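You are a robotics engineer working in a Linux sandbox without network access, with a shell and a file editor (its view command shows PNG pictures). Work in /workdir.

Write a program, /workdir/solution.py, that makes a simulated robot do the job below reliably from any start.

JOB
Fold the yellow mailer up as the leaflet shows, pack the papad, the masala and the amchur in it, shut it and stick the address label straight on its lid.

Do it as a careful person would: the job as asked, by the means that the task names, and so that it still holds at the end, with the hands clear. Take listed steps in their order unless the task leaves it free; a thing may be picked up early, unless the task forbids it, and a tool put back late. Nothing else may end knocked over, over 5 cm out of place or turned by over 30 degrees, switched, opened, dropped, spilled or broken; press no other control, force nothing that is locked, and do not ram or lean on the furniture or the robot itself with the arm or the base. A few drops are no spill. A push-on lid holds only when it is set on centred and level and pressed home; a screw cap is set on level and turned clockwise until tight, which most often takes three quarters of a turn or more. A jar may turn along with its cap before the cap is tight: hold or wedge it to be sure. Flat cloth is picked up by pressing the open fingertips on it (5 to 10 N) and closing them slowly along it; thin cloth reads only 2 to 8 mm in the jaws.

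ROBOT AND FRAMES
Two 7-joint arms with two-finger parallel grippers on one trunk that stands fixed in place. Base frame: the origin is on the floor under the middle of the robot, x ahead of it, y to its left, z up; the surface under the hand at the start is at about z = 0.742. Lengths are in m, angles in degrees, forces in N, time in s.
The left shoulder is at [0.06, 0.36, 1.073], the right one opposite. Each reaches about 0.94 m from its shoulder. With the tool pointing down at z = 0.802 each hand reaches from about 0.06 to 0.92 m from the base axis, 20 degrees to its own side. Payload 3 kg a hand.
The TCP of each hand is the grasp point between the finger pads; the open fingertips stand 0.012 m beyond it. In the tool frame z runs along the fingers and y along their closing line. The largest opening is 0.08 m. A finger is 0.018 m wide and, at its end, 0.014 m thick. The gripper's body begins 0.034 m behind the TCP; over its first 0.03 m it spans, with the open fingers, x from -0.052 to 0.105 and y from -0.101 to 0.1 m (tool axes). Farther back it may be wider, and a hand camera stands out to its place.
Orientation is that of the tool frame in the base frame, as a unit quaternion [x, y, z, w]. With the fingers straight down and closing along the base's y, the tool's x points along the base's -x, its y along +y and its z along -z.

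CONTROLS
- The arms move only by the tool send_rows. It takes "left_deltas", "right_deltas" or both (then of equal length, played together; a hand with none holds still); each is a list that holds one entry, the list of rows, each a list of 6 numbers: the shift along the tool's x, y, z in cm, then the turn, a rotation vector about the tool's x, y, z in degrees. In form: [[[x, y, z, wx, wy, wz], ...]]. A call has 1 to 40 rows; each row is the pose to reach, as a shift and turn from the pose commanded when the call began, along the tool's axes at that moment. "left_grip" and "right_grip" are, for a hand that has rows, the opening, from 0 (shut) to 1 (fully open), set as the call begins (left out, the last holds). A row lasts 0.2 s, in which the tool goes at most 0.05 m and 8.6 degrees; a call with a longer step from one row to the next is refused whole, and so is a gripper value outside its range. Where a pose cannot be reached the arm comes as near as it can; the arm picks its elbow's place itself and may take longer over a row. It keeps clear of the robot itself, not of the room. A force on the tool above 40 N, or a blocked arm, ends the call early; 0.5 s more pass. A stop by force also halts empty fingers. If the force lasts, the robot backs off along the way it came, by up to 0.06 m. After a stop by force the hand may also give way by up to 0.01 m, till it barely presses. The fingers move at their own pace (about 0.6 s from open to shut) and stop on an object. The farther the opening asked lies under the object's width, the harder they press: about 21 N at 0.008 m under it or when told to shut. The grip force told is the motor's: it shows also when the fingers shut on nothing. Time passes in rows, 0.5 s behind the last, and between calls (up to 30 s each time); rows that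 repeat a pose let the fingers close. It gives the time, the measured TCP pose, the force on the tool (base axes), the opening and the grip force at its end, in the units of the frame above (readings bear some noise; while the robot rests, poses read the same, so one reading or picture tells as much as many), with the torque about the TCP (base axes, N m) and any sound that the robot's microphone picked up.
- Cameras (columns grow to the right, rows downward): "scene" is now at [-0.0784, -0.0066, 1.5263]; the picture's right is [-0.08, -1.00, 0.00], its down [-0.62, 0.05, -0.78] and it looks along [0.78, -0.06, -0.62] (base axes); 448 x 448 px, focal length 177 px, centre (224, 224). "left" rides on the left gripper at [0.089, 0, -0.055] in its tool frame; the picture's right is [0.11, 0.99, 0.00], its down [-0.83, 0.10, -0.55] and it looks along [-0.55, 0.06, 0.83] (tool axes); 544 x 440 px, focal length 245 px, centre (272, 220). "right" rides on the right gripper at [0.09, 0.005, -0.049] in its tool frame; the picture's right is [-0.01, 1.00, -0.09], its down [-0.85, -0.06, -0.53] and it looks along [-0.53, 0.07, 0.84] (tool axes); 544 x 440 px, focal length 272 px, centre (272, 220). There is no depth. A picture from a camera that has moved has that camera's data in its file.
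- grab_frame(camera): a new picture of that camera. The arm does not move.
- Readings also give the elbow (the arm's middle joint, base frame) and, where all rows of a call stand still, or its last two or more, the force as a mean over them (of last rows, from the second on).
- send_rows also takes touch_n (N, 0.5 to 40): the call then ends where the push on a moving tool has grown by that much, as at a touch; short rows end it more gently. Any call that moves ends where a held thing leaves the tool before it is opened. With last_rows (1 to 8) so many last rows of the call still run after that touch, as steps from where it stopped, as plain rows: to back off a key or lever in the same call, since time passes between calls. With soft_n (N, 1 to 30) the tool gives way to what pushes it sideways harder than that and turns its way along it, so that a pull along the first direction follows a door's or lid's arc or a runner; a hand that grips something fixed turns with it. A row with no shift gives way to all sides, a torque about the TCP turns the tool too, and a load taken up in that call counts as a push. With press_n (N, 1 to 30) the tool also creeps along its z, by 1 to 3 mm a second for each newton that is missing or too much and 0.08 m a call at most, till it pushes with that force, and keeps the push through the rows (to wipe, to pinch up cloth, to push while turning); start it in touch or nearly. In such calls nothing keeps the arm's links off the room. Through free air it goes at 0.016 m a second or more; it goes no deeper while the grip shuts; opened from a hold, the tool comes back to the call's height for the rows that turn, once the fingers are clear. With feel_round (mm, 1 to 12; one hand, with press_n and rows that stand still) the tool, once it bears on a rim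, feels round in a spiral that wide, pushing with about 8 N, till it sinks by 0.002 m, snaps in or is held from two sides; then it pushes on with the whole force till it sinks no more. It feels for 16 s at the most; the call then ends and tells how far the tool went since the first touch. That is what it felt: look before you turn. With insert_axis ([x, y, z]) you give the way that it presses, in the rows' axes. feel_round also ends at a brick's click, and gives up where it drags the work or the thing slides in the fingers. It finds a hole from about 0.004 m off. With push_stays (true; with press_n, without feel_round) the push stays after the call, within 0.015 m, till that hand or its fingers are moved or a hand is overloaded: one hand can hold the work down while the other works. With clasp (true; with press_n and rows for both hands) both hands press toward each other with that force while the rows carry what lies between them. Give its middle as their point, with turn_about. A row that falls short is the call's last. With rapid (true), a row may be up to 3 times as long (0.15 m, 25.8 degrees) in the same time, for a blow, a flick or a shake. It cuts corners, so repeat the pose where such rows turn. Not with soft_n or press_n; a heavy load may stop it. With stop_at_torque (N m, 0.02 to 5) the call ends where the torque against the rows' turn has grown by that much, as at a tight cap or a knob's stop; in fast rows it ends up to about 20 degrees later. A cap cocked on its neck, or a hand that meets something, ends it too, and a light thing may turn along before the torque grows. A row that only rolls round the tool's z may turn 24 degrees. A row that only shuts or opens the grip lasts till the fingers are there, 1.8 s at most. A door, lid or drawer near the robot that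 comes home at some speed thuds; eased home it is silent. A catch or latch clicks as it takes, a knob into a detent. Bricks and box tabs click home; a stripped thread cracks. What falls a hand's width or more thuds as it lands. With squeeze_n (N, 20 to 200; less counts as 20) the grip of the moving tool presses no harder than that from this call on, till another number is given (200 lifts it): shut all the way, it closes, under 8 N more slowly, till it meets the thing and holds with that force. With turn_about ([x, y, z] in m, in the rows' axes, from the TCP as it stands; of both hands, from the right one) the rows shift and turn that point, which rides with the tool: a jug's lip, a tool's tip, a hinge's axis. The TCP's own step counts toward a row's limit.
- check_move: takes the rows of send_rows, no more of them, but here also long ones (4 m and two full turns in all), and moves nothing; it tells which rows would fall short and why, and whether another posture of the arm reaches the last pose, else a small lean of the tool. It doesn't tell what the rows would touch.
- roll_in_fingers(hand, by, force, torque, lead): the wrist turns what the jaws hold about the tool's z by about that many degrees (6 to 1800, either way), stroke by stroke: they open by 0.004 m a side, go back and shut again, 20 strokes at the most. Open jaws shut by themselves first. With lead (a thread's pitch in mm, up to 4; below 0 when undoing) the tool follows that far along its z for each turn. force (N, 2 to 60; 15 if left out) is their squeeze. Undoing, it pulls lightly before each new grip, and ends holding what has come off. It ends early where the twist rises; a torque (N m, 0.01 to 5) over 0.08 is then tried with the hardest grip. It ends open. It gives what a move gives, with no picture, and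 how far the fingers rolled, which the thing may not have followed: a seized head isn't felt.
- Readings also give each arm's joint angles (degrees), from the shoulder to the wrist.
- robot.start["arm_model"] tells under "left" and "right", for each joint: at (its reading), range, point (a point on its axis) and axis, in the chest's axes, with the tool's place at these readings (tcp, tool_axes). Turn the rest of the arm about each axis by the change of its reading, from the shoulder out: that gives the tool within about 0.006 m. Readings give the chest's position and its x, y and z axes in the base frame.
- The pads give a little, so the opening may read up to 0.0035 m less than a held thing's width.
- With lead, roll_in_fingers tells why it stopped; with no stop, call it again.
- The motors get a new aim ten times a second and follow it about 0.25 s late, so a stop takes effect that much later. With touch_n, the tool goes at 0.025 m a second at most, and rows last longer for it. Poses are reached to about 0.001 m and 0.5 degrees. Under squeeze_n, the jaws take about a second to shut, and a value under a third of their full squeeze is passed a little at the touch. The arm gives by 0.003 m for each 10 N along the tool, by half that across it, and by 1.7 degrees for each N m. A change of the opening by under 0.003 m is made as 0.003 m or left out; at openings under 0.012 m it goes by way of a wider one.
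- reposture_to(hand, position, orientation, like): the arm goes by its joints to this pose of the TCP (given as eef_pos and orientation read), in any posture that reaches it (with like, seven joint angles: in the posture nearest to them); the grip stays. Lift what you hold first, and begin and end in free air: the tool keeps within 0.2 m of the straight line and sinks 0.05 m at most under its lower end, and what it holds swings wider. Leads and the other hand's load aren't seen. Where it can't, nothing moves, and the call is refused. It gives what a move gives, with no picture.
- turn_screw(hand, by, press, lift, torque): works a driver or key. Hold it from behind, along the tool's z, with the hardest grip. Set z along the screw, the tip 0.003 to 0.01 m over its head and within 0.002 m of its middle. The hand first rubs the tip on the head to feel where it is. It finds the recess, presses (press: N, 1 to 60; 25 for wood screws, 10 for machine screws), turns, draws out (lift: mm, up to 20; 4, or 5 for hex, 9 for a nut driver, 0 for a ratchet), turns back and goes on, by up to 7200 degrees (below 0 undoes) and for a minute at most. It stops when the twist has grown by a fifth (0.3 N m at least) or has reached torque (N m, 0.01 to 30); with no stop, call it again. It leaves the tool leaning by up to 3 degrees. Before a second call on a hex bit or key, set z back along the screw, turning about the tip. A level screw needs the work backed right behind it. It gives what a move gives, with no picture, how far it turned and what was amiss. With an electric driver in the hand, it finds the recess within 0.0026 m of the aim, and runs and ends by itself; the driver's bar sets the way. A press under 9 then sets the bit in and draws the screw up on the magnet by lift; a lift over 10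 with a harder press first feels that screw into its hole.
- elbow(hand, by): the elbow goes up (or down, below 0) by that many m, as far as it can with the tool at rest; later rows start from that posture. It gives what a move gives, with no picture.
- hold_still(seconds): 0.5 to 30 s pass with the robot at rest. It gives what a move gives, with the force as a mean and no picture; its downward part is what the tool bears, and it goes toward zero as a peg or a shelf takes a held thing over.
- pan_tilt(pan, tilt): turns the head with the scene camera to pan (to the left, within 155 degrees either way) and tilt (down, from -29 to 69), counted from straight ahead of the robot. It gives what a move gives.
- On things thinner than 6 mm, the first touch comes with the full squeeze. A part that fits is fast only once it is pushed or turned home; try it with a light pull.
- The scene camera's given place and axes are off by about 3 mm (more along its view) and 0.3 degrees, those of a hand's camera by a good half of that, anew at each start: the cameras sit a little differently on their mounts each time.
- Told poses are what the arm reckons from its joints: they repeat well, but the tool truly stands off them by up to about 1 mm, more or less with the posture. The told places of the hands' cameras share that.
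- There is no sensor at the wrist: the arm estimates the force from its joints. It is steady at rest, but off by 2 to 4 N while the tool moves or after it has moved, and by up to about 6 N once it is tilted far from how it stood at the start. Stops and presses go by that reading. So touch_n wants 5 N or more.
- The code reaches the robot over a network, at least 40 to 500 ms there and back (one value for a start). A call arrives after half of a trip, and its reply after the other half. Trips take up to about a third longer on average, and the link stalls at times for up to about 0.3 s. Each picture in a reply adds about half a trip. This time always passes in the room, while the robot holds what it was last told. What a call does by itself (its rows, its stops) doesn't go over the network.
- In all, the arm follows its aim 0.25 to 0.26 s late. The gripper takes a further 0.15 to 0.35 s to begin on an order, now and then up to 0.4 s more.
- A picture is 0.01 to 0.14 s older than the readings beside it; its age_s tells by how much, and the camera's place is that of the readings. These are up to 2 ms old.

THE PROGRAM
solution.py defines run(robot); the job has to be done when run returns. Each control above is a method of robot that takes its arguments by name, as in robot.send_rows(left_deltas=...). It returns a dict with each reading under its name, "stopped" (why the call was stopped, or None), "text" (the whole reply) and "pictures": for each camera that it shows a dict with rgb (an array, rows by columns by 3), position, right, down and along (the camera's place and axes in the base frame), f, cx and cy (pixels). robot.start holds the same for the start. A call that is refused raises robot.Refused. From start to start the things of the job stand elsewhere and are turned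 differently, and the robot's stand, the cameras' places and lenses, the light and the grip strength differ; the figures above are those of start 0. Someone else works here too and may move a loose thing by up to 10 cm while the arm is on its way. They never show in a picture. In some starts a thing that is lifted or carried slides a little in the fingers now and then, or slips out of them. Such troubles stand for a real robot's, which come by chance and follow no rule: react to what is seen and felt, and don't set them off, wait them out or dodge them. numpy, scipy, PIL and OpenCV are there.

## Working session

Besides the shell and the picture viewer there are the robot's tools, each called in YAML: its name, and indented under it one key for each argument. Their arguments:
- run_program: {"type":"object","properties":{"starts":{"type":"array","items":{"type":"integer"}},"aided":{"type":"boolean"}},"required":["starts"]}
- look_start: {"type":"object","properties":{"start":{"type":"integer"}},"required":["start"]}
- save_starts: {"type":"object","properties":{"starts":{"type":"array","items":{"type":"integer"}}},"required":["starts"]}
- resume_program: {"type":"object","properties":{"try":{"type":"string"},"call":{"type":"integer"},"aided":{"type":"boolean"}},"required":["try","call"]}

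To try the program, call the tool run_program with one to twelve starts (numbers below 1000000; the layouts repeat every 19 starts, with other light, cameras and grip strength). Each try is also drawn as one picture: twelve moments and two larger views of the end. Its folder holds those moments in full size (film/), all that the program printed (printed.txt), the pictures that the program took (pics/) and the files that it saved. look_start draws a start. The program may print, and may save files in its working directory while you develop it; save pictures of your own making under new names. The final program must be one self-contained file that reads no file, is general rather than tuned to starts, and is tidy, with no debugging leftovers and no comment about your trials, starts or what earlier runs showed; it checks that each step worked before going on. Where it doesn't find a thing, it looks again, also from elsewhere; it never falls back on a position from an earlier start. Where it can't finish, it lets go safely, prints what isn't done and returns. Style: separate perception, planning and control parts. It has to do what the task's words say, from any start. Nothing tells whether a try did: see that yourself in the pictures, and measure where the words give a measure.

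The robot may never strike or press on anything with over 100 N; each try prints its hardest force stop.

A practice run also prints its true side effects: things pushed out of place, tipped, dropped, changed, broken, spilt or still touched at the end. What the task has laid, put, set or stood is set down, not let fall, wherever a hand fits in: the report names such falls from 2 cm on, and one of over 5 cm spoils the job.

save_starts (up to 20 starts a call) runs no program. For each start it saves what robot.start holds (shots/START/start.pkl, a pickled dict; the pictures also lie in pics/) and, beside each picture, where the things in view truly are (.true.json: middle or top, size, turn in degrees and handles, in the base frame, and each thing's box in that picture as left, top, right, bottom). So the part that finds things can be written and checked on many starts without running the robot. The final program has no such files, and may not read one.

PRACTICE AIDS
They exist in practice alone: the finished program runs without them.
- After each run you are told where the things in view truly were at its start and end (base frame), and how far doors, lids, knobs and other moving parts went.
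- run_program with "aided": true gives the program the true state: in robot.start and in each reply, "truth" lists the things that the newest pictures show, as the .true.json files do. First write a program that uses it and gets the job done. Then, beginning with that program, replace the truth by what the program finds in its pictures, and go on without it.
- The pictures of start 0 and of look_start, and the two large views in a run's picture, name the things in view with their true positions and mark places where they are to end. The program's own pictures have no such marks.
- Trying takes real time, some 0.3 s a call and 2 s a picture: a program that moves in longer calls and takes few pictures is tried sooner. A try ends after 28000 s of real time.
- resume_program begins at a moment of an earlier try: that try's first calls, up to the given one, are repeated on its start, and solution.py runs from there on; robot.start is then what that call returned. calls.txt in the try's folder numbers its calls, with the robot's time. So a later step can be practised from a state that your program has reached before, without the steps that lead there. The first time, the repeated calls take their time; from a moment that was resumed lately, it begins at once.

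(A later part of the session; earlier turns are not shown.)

```bash
cd /workdir && wc -l src/*.py dev/*.py && cat src/a_geometry.py src/b_fit.py
```

```text
   258 src/a_geometry.py
   198 src/b_fit.py
   180 src/c_room.py
   212 src/d_1folds.py
   192 src/d_2layout.py
   134 src/d_3pack.py
   149 src/e_arms.py
   495 src/f_job.py
   129 dev/base.py
    28 dev/calls.py
    25 dev/clear.py
    15 dev/data.py
    57 dev/dry.py
    82 dev/dry2.py
     2 dev/dry_stubs.py
    31 dev/e1.py
    37 dev/e2.py
    18 dev/e3.py
     6 dev/ed.py
    22 dev/fitc.py
    19 dev/fitc2.py
    59 dev/kin.py
    34 dev/lib.py
    40 dev/model.py
    15 dev/mont.py
    43 dev/opt_ear.py
    22 dev/opt_ear2.py
     5 dev/raw.py
    18 dev/scan.py
   295 dev/seq.py
    48 dev/seq1.py
   134 dev/seq2.py
    31 dev/spy.py
     3 dev/surv.py
    24 dev/trk.py
    30 dev/x.py
    46 dev/x_job.py
    27 dev/x_label.py
  3163 total
"""Folds a roll-end mailer, packs three cartons in it, shuts it and sticks the address label on.

The file has four parts: geometry, perception, planning and control.
Lengths are in metres, angles in degrees, forces in newtons.
"""
import contextlib
import itertools
import math
import re
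from dataclasses import dataclass, field, replace

import cv2
import numpy as np
from scipy.spatial.distance import cdist
from scipy.spatial.transform import Rotation

# ======================================================================================
# Geometry
# ======================================================================================

HANDS = ('left', 'right')
CAMERAS = HANDS + ('scene',)
OTHER = {'left': 'right', 'right': 'left'}
SIGN = {'left': -1, 'right': 1}     # the side of the mailer (its u axis) on which a hand works
TIP = 0.0127                        # from the TCP to the end of the fingers
FINGER = 0.014                      # thickness of a finger
JAWS = 0.08                         # widest opening
CARD = 0.003                        # thickness of the mailer's card
RIM = 0.0066                        # width of the strip on top of a double wall
UP = np.array([0., 0., 1.])
DOWN = np.diag([-1., 1., -1.])
SQUARE = np.array([[-1, -1], [1, -1], [1, 1], [-1, 1]]) / 2


def unit(v):
    v = np.asarray(v, float)
    return v / np.maximum(np.linalg.norm(v, axis=-1, keepdims=True), 1e-12)


def cs(angle):
    return math.cos(math.radians(angle)), math.sin(math.radians(angle))


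def wrap(angle, period=360):
    return (angle + period / 2) % period - period / 2


def turn(vector):
    """The rotation matrix of a rotation vector given in degrees."""
    size = math.hypot(*vector)
    if size < 1e-9:
        return np.eye(3)
    x, y, z = (part / size for part in vector)
    cross = np.array([[0, -z, y], [z, 0, -x], [-y, x, 0]])
    c, s = cs(size)
    return np.eye(3) + s * cross + (1 - c) * cross @ cross


def rz(angle):
    return turn((0, 0, angle))


def tool_axes(pose):
    """A hand's pose is [x, y, z, yaw, lean toward x, lean toward y]; these are its tool axes."""
    return turn((-pose[5], pose[4], 0)) @ rz(pose[3]) @ DOWN


def pose_of(position, axes, near_yaw):
    up = -axes[:, 2]
    lean = unit(up[:2]) * math.degrees(math.atan2(math.hypot(*up[:2]), up[2]))
    upright = turn((lean[1], -lean[0], 0)) @ axes @ DOWN
    yaw = math.degrees(math.atan2(upright[1, 0], upright[0, 0]))
    return np.array([*position, near_yaw + wrap(yaw - near_yaw), *lean])


def tip_pose(point, yaw, lean=(0, 0), offset=(0, 0, 0)):
    """The pose that brings the middle of the fingers' end, plus an offset in tool axes, to a point."""
    pose = np.array([0, 0, 0, yaw, *lean], float)
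    pose[:3] = point - tool_axes(pose) @ (np.add(offset, (0, 0, TIP)))
    return pose


def tip_of(pose):
    return pose[:3] + tool_axes(pose)[:, 2] * TIP


def shifted(pose, by):
    return pose + np.r_[by, 0, 0, 0]


def raised(pose, by):
    return shifted(pose, by * UP)


def shoulder(hand):
    return np.array([0.06, -0.36 * SIGN[hand]])


def bearing(hand, point):
    """The direction from a shoulder to a point: the yaw at which that hand's wrist is not rolled."""
    x, y = point[:2] - shoulder(hand)
    return math.degrees(math.atan2(y, x))


def lift(flat, z):
    """Points of the plane, at a height."""
    flat = np.asarray(flat, float)
    return np.concatenate([flat, np.full(flat.shape[:-1] + (1,), z)], -1)


def hand_balls(pose, opening):
    """Balls (middle and radius) that cover a hand."""
    balls = [(0, s * (opening / 2 + y), z, r) for s in (-1, 1) for y, z, r in ((.007, .003, .015), (.017, -.022, .019))]
    balls += [(0, y, -0.066, 0.037) for y in (-0.072, -0.036, 0, 0.036, 0.072)]
    balls += [(-0.04, 0, -0.063, 0.026), (0.055, 0, -0.085, 0.016), (0.094, 0, -0.063, 0.024)]
    balls += [(0, 0, -z, 0.052) for z in (0.13, 0.18, 0.23)]
    balls = np.array(balls)
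    balls[:, :3] = balls[:, :3] @ tool_axes(pose).T + pose[:3]
    return balls


class ArmModel:
    """The kinematics of one arm."""

    def __init__(self, told, chest):
        self.zero, self.range = np.array(told['at']), np.array(told['range'])
        self.points = np.array(told['point'] + [told['tcp']]) + chest
        self.axes, self.tool = unit(told['axis']), np.array(told['tool_axes']).T

    def place(self, joints):
        """The places of the joints and the TCP, the joints' axes, and the tool's axes."""
        turned, shift, points, axes = np.eye(3), np.zeros(3), [], []
        for point, axis, angle in zip(self.points, self.axes, joints - self.zero):
            points.append(turned @ point + shift)
            axes.append(turned @ axis)
            step = turn(axis * angle)
            turned, shift = turned @ step, shift + turned @ (point - step @ point)
        return np.array(points + [turned @ self.points[-1] + shift]), np.array(axes), turned @ self.tool

    def reach(self, pose, joints, elbow=None):
        """The joint angles nearest to `joints` that give a pose, or None.

        `elbow` is how far the elbow is to stand to the left of the line from the shoulder to the wrist.
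        """
        for _ in range(40):
            points, axes, tool = self.place(joints)
            error = np.r_[pose[:3] - points[-1], Rotation.from_matrix(tool_axes(pose) @ tool.T).as_rotvec()]
            slope = np.vstack([np.cross(axes, points[-1] - points[:-1]).T, axes.T])
            if elbow is not None:
                left = unit(np.cross(UP, points[5] - points[0]))
                error = np.r_[error, elbow - (points[3] - points[0]) @ left]
                slope = np.vstack([slope, np.cross(axes, points[3] - points[:-1]) @ left * (np.arange(7) < 3)])
            if np.abs(error).max() < 1e-3:
                return joints
            step = np.degrees(slope.T @ np.linalg.solve(slope @ slope.T + 1e-4 * np.eye(len(error)), error))
            joints = np.clip(joints + step * min(1, 25 / np.abs(step).max()), *self.range.T)
        return None

    def balls(self, joints):
        """Balls that cover the arm from the shoulder to the wrist."""
        points = self.place(joints)[0]
        return lift(np.vstack([np.linspace(points[0], points[3], 5), np.linspace(points[3], points[5], 8)[1:]]), 0.08)


@dataclass
class Block:
    """An upright cuboid: the middle of its foot, its turn and its size."""
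    x: float
    y: float
    z: float
    yaw: float
    length: float
    width: float
    height: float

    @property
    def origin(self):
        return np.array([self.x, self.y, self.z])

    def to_base(self, points):
        return np.asarray(points, float) @ rz(self.yaw).T + self.origin

    def to_local(self, points):
        return (np.asarray(points, float) - self.origin) @ rz(self.yaw)

    def corners(self, z=0.):
        return self.to_base(lift(SQUARE * (self.length, self.width), z))

    def gap(self, points):
        """How far points of the plane lie outside the footprint; negative inside."""
        out = np.abs((points[..., :2] - (self.x, self.y)) @ rz(self.yaw)[:2, :2]) - (self.length / 2, self.width / 2)
        return np.linalg.norm(np.maximum(out, 0), axis=-1) + np.minimum(out.max(-1), 0)

    def slabs(self):
        """Name -> (outline half way through the thickness, vector from there to one face)."""
        return {'body': (self.corners(self.height / 2), UP * self.height / 2)}

    def get(self, name):
        return getattr(self, name)

    def but(self, **values):
        return replace(self, **values)


@dataclass
class Mailer(Block):
    """The mailer: its floor and its hinge angles. Its u axis points right, its v axis toward the lid."""
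    angles: dict = field(default_factory=dict)

    def get(self, name):
        return getattr(self, name) if hasattr(self, name) else self.angles.get(name, 0.)

    def but(self, **values):
        hinges = {name: values.pop(name) for name in list(values) if not hasattr(self, name)}
        return replace(self, angles={**self.angles, **hinges}, **values)

    def pattern(self):
        """Panel name -> (parent, point on its hinge, direction away from it, outline) on the flat blank."""
        a, b, h = self.length / 2, self.width / 2, self.height
        wing, flap, ear = h - 0.0095, 0.9 * h - 0.002, 0.9 * b + 0.001
        e, w, f = a - 0.003, a - 0.0105, a - 0.0153
        v1, v2 = b + h, 3 * b + h - 0.002
        u1, u2, u3 = a + h, a + h + RIM, a + 2 * h + RIM - 0.002

        def band(u, low, high):
            return [(-u, low), (u, low), (u, high), (-u, high)]

        corner = [(f + 0.025 * (c - 1), v2 + flap + 0.025 * (s - 1)) for c, s in map(cs, (0, 22.5, 45, 67.5, 90))]
        panels = {
            'floor': (None, (0, 0), (1, 0), band(a, -b, b)),
            'front': ('floor', (0, -b), (0, -1), band(e, 0.0004 - v1, -b)),
            'back': ('floor', (0, b), (0, 1), band(e, b, v1)),
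            'lid': ('back', (0, v1), (0, 1), band(w, v1, v2)),
            'flap': ('lid', (0, v2), (0, 1), [(-f, v2), (f, v2)] + corner + [(-u, v) for u, v in corner[::-1]])}
        ear_shape = [(e, b + 0.002), (e + ear - 0.004, b + 0.0025), (e + ear, b + 0.0065), (e + ear, b + 0.69 * h),
                     (e + 0.47 * ear, v1 - 0.004), (e, v1 - 0.003)]
        curve = [(0, 0.003), (0.2, 0.005), (0.45, 0.012), (0.7, 0.024), (0.88, 0.036), (1, 0.047)]
        wing_shape = [(w + k * wing, v1 + d) for k, d in curve] + [(w + wing, v2 - 0.0075 - wing / 3), (w, v2 - 0.0075)]
        for side, s in SIGN.items():
            def add(name, parent, hinge, shape, t=1):
                panels[f'{side}_{name}'] = parent, (s * hinge, 0), (s, 0), [(s * u, t * v) for u, v in shape][::s * t]
            add('outer', 'floor', a, [(a, -b - 0.0015), (u1, -b - 0.0015), (u1, b + 0.0015), (a, b + 0.0015)])
            add('rim', side + '_outer', u1, [(u1, CARD - b), (u2, CARD - b), (u2, b - CARD), (u1, b - CARD)])
            add('inner', side + '_rim', u2, [(u2, CARD - b), (u3, 0.006 - b), (u3, b - 0.006), (u2, b - CARD)])
            add('front_ear', 'front', e, ear_shape, -1)
            add('back_ear', 'back', e, ear_shape)
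            add('wing', 'lid', w, wing_shape)
        return panels

    def slabs(self):
        placed, out = {None: (rz(self.yaw), self.origin)}, {}
        for name, (parent, at, away, outline) in self.pattern().items():
            axes, origin = placed[parent]
            at = np.array([*at, CARD / 2])
            fold = turn((self.get(name) * away[1], -self.get(name) * away[0], 0))
            axes, origin = placed[name] = axes @ fold, origin + axes @ (at - fold @ at)
            out[name] = lift(outline, CARD / 2) @ axes.T + origin, axes[:, 2] * CARD / 2
        return out


# ======================================================================================
# Perception
# ======================================================================================

MOUNT_SPREAD = np.array([0.002, 0.002, 0.003, 0.2, 0.2, 0.2])   # how far a camera may sit off its told place


class View:
    """A picture with its camera; `mount` corrects the camera's told place, `robot` are balls that hide things."""

    def __init__(self, camera, picture, mount=None, robot=None):
        self.camera = camera
        self.rgb = cv2.GaussianBlur(np.asarray(picture['rgb'], np.float32), (0, 0), 0.6)
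        self.focal = picture['f']
        self.centre = np.array([picture['cx'], picture['cy']]) - 0.5
        self.told = np.array(picture['position']), np.array([picture[key] for key in ('right', 'down', 'along')])
        self.mount = np.zeros(6) if mount is None else mount
        self.robot = np.zeros((0, 4)) if robot is None else robot

    @property
    def eye(self):
        return self.told[0] + self.mount[:3] @ self.told[1]

    def pixels(self, points, nudge=0):
        mount = self.mount + nudge
        seen = ((points - self.told[0]) @ self.told[1].T - mount[:3]) @ turn(mount[3:])
        return self.centre + self.focal * seen[..., :2] / np.maximum(seen[..., 2:], 1e-3)

    def shows(self, points):
        """Which points lie in the picture and not behind the robot."""
        at = self.pixels(points)
        clear = np.all((at > 3) & (at < np.array(self.rgb.shape[1::-1]) - 4), -1)
        rays, far = unit(points - self.eye), np.linalg.norm(points - self.eye, axis=-1)
        for ball in self.robot:
            middle = ball[:3] - self.eye
            if np.linalg.norm(middle) > ball[3] + 0.02:
                along = rays @ middle
                clear &= (along < 0) | (along > far) | (middle @ middle - along ** 2 > ball[3] ** 2)
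        return clear

    def sample(self, at):
        at = np.clip(at, -9, 9999).astype(np.float32)
        rows = at.reshape(-1, at.shape[-2], 2)
        if not rows.size:
            return np.zeros(at.shape[:-1] + (3,))
        colours = cv2.remap(self.rgb, rows, None, cv2.INTER_LINEAR, borderMode=cv2.BORDER_REPLICATE)
        return colours.reshape(at.shape[:-1] + (3,))

    def colours(self, points):
        return self.sample(self.pixels(points))


def plane_grid(low, high, cell):
    axes = [np.arange(a, b, cell) for a, b in zip(low, high)]
    return np.stack(np.meshgrid(*axes, indexing='ij'), -1)


def slab_corners(model):
    """The corners of all slabs: first those of one face, then those of the other."""
    slabs = model.slabs().values()
    return np.vstack([outline + side * half for side in (1, -1) for outline, half in slabs])


def first_hit(slabs, eye, points):
    """For each slab and point, where the ray from the eye meets the slab (1 is at the point)."""
    rays, hits = points - eye, []
    for outline, half in slabs:
        sides = rays @ np.cross(outline - eye, np.roll(outline, -1, 0) - eye).T
        reach = (outline[0] - eye) @ half / (rays @ half + 1e-15)
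        hits.append(np.where((np.all(sides > 0, -1) | np.all(sides < 0, -1)) & (reach > 0), reach, np.inf))
    return np.array(hits)


class Contour:
    """Points along the edges of a model that one view shows."""

    def __init__(self, model, view, spacing, only=None):
        self.view = view
        names, slabs = np.array(list(model.slabs())), list(model.slabs().values())
        sizes = [len(outline) for outline, _ in slabs]
        middle = np.vstack([outline for outline, _ in slabs])
        follower = np.concatenate([np.roll(np.arange(n), -1) + at - n for n, at in zip(sizes, np.cumsum(sizes))])
        counts = (np.linalg.norm(middle[follower] - middle, axis=1) / spacing).astype(int)
        start = np.repeat(np.arange(len(middle)), counts)
        end, slab = follower[start], np.repeat(np.arange(len(slabs)), sizes)[start]
        share = np.concatenate([(np.arange(n) + 0.5) / max(n, 1) for n in counts])[:, None]
        half = np.array([half for _, half in slabs])[slab]
        along = unit(middle[end] - middle[start])
        points = middle[start] + share * (middle[end] - middle[start])
        to_eye = unit(view.eye - points)
        facing = np.sum(unit(half) * to_eye, 1)
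        side = np.sign(facing)
        points = points + side[:, None] * half
        beyond = points + 0.004 * unit(np.cross(along, to_eye)) * side[:, None]
        hits = first_hit(slabs, view.eye, beyond)
        hits[slab, np.arange(len(slab))] = np.inf
        keep = view.shows(points) & np.isinf(hits.min(0)) & (np.abs(facing) > 0.12)
        if only is not None:
            keep &= np.isin(names[slab], only)
        other_face = len(middle) * (side < 0)
        self.start, self.end = (start + other_face)[keep], (end + other_face)[keep]
        self.share, self.facing, self.names = share[keep], side[keep, None], names[slab][keep]

    def pixels(self, corners, nudge=0, further=0):
        return self.view.pixels(corners[self.start] + (self.share + further) * (corners[self.end] - corners[self.start]),
                                nudge)

    def match(self, corners, tone, reach):
        """Looks across each edge point for a drop in tone. Returns pixels, normals, offsets and weights."""
        at = self.pixels(corners)
        along = unit(self.pixels(corners, further=0.01) - at)
        normal = np.c_[-along[:, 1], along[:, 0]] * self.facing
        steps = np.arange(-2.5 * reach - 2, 2.5 * reach + 2.01, 0.5)
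        line = at[:, None] + steps[:, None] * normal[:, None]
        colours = np.mean([self.view.sample(line + k * along[:, None]) for k in (-1.2, 0, 1.2)], 0)
        drop, steps = np.maximum(tone(self.view, colours), 0), steps[2:-2]
        peak = np.zeros_like(drop, bool)
        peak[:, 1:-1] = (drop[:, 1:-1] > drop[:, :-2]) & (drop[:, 1:-1] >= drop[:, 2:])
        before, after = np.roll(drop, 1, 1), np.roll(drop, -1, 1)
        place = steps + 0.25 * peak * (after - before) / (2 * drop - before - after + 1e-9)
        votes = peak * drop ** 3 / (1 + drop ** 3) * np.sqrt(drop / (drop.max(1, keepdims=True) + 1e-9))
        votes = votes * np.exp(-0.5 * (place / reach) ** 2)
        return at, normal, (votes * place).sum(1) / (votes.sum(1) + 1e-9), votes.max(1)


def fit_edges(model, spreads, views, tone, reaches=(8, 5, 3, 2, 1.3, 1, 1), spacing=0.005, only=None, mounts=()):
    """Moves the values named in `spreads` till the model's edges lie on those in the views.

    The mounts of the cameras named in `mounts` are corrected too, in place.
    Returns the model and, for each slab, how well each of its visible edge points was found (0 to 1).
    """
    names, spread = list(spreads), np.array(list(spreads.values()))
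    moved = np.zeros(len(names) + 6 * len(mounts))
    for reach in reaches:
        corners = slab_corners(model)
        varied = [slab_corners(model.but(**{name: model.get(name) + 0.01 * spreads[name]})) for name in names]
        normal_matrix, pull, found = np.eye(len(moved)), -moved, {}
        for view in views:
            contour = Contour(model, view, spacing, only)
            if not len(contour.start):
                continue
            at, normal, offset, weight = contour.match(corners, tone, reach)
            changed = [contour.pixels(other) for other in varied]
            for camera in mounts:
                changed += [contour.pixels(corners, nudge * (camera == view.camera))
                            for nudge in np.diag(0.01 * MOUNT_SPREAD)]
            slope = np.sum((np.array(changed) - at) * normal, -1) / 0.01
            normal_matrix += slope * weight @ slope.T / (reach + 1) ** 2
            pull += slope * weight @ offset / (reach + 1) ** 2
            for name in set(contour.names):
                found.setdefault(name, []).extend(weight[contour.names == name])
        step = np.linalg.solve(normal_matrix, pull)
        moved += step
        model = model.but(**{name: model.get(name) + by for name, by in zip(names, step[:len(names)] * spread)})
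        for camera, by in zip(mounts, step[len(names):].reshape(-1, 6)):
            next(view for view in views if view.camera == camera).mount[:] += by * MOUNT_SPREAD
    return model, found


def quality(found, least=40):
    weights = sum(found.values(), [])
    return sum(weights) / max(len(weights), least)


def falls(values):
    return values[:, :-4] - values[:, 4:]


def card_tone(rgb):
    return np.maximum(np.minimum(rgb[..., 0], rgb[..., 1]) - 0.65 * rgb[..., 2], 0) + 15


def blank_edge(view, colours):
    tone = card_tone(colours) + 0.3 * colours[..., 1]
    return falls(tone) / (0.1 * tone.mean(1, keepdims=True))


def find_blank(view, guess, spreads):
    """Searches a view for the flat blank at any place and turn. Returns it and the quality of the match."""
    cell, half = 0.005, 64
    grid = plane_grid((0.0, -0.95), (1.3, 0.75), cell)
    points = lift(grid, guess.z + CARD)
    slope = np.stack(np.gradient(cv2.GaussianBlur(np.log(card_tone(view.colours(points))), (0, 0), 1)), -1)
    slope *= (view.shows(points) / (np.linalg.norm(slope, axis=-1) + 0.08))[..., None]
    slope = cv2.GaussianBlur(slope.astype(np.float32), (0, 0), 2)
    tries = []
    for yaw in range(0, 360, 6):
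        shape = np.zeros((2 * half + 1,) * 2, np.float32)
        for outline, _ in guess.but(x=0, y=0, yaw=yaw).slabs().values():
            cv2.fillConvexPoly(shape, np.round(outline[:, 1::-1] / cell + half).astype(np.int32), 1)
        score = cv2.matchTemplate(slope, np.stack(np.gradient(shape), -1), cv2.TM_CCORR)
        row, column = np.unravel_index(score.argmax(), score.shape)
        tries.append((score.max(), *grid[row + half, column + half], wrap(yaw)))
    fits = [fit_edges(guess.but(x=x, y=y, yaw=yaw), spreads, [view], blank_edge)
            for _, x, y, yaw in sorted(tries)[-4:]]
    return max(((model, quality(found, 200)) for model, found in fits), key=lambda fit: fit[1])
```

```bash
cd /workdir && cat src/e_arms.py
```

```text
# ======================================================================================
# Control
# ======================================================================================

class Failed(Exception):
    """A step did not work."""


class GaveUp(Exception):
    """A step did not work however often it was tried."""


class Slipped(Failed):
    """What a hand carried has left it."""


def eased(distance, angle, step, swing):
    """Shares of a straight move, one for each row, that start and end gently."""
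    distance = max(distance, 1e-6)
    longest = min(step, swing * distance / max(angle, 1e-6))
    if distance <= min(0.012, longest) * (1 + 1e-6):
        return [1.]
    for count in range(2, 9999):
        row = np.arange(count)
        sizes = np.minimum(0.006 + 0.011 * np.minimum(row + 0.6, count - 1 - row), longest)
        if sizes.sum() >= distance * (1 - 1e-6):
            break
    return np.cumsum(sizes) / sizes.sum()


class Arms:
    """Moves the hands through poses of the base frame, and reads the robot's senses."""

    def __init__(self, robot):
        self.robot = robot
        self.reply = robot.hold_still(seconds=0.5)
        self.aim = {hand: self.pose(hand) for hand in HANDS}
        self.mounts = {camera: np.zeros(6) for camera in CAMERAS}
        self.models = {hand: ArmModel(robot.start['arm_model'][hand], self.reply['chest position']) for hand in HANDS}
        self.carrier = None         # the hand that carries something
        self.heard = False          # whether the last move made a sound
        self.moved = HANDS          # the hands that moved last

    def pose(self, hand):
        position = np.array(self.reply[hand + '_eef_pos'])
        axes = Rotation.from_quat(self.reply[hand + '_orientation']).as_matrix()
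        return pose_of(position, axes, bearing(hand, position) - SIGN[hand] * self.joints(hand)[6])

    def joints(self, hand):
        return np.array(self.reply[hand + '_joint angles'])

    def force(self, hand):
        return np.array(self.reply[hand + '_force'])

    def opening(self, hand):
        return self.reply[hand + '_gripper_width']

    def squeeze(self, hand):
        return self.reply[hand + '_finger_force']

    def look(self, camera):
        picture = self.robot.grab_frame(camera=camera)['pictures'][camera]
        balls = [hand_balls(self.pose(hand), self.opening(hand)) for hand in HANDS]
        balls += [self.models[hand].balls(self.joints(hand)) for hand in HANDS]
        return View(camera, picture, self.mounts[camera], np.vstack(balls))

    def wait(self, seconds):
        self.reply = self.robot.hold_still(seconds=seconds)

    def rows(self, hand, poses):
        start, axes = self.aim[hand][:3], tool_axes(self.aim[hand])
        return [np.r_[(pose[:3] - start) @ axes * 100,
                      Rotation.from_matrix(axes.T @ tool_axes(pose)).as_rotvec(degrees=True)].tolist() for pose in poses]

    def path(self, ways, step, swing):
        """The poses of the hands in `ways`, row by row."""
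        path = [np.array([self.aim[hand] for hand in ways])]
        ways = [np.atleast_2d(way) for way in ways.values()]
        for index in range(max(map(len, ways))):
            start = path[-1]
            change = np.array([way[min(index, len(way) - 1)] for way in ways]) - start
            angle = (np.abs(change[:, 3]) + np.linalg.norm(change[:, 4:], axis=1)).max()
            shares = eased(np.linalg.norm(change[:, :3], axis=1).max(), angle, step, swing)
            path += [start + share * change for share in shares]
        return path[1:]

    def move(self, ways, opening=None, step=0.04, swing=8., hold=0, **options):
        """Takes each hand in `ways` through its poses. Returns whether a touch that was asked for ended the move."""
        path = self.path(ways, step, swing)
        path, restarts, self.heard, self.moved = np.array(path + path[-1:] * hold), 0, False, list(ways)
        while len(path):
            turned = np.abs(path[:40] - [self.aim[hand] for hand in ways])[..., 3:].sum(-1).max(-1)
            count = np.cumprod(turned < 150).sum()
            order = dict(options)
            for index, hand in enumerate(ways):
                order[hand + '_deltas'] = [self.rows(hand, path[:count, index])]
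                if opening is not None and hand != self.carrier:
                    order[hand + '_grip'] = float(np.clip(opening / JAWS, 0, 1))
            self.reply = self.robot.send_rows(**order)
            self.aim.update(zip(ways, path[count - 1]))
            stopped, self.heard = self.reply['stopped'], self.heard or 'heard' in self.reply
            short = [int(re.search(r'\d+', text).group()) for key, text in self.reply.items() if 'out of reach' in key]
            if stopped or short:
                self.aim.update({hand: self.pose(hand) for hand in (HANDS if stopped else ways)})
            if short and not stopped:
                restarts += 1
                path = path[min(short) + restarts // 2:]
                if restarts > 8:
                    raise Failed('an arm does not reach')
                path = np.array(self.path(dict(zip(ways, path.swapaxes(0, 1))), step, swing))
            elif not stopped:
                path = path[count:]
            elif 'held thing' in stopped and self.carrier:
                self.carrier = None
                raise Slipped(stopped)
            elif 'held thing' in stopped and restarts < 3:
                restarts += 1
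                apart = np.abs(path[:count] - [self.aim[hand] for hand in ways])[..., :3].sum((1, 2))
                path = path[apart.argmin():]
            elif 'touch_n' in options:
                return True
            else:
                raise Failed(stopped)
        return False

    def go(self, hand, way, opening=None, **options):
        return self.move({hand: way}, opening, **options)

    def reposture(self, hand, pose, joints):
        self.reply = self.robot.reposture_to(
            hand=hand, position=pose[:3].tolist(), orientation=Rotation.from_matrix(tool_axes(pose)).as_quat().tolist(),
            like=np.asarray(joints, float).tolist())
        self.aim[hand] = pose.copy()

    def usual_joints(self, hand, pose, out):
        """The joint angles for a pose with the wrist unwound and the elbow so far outward, or None."""
        near = np.array([20 - 400 * out, 25, 400 * out, 125, 0, 50, SIGN[hand] * (bearing(hand, pose) - pose[3])])
        return self.models[hand].reach(pose, near, -SIGN[hand] * out)

    def settle(self, hand, goal, out):
        """Takes, in free air, the posture from which the arm arrives at a pose with its elbow so far outward."""
        wanted = self.usual_joints(hand, goal, out)
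        for pose in np.linspace(goal, self.aim[hand], 10):
            wanted = None if wanted is None else self.models[hand].reach(pose, wanted)
        if wanted is not None and np.abs(wanted - self.joints(hand)).max() > 6:
            with contextlib.suppress(self.robot.Refused):
                self.reposture(hand, self.aim[hand], wanted)
```

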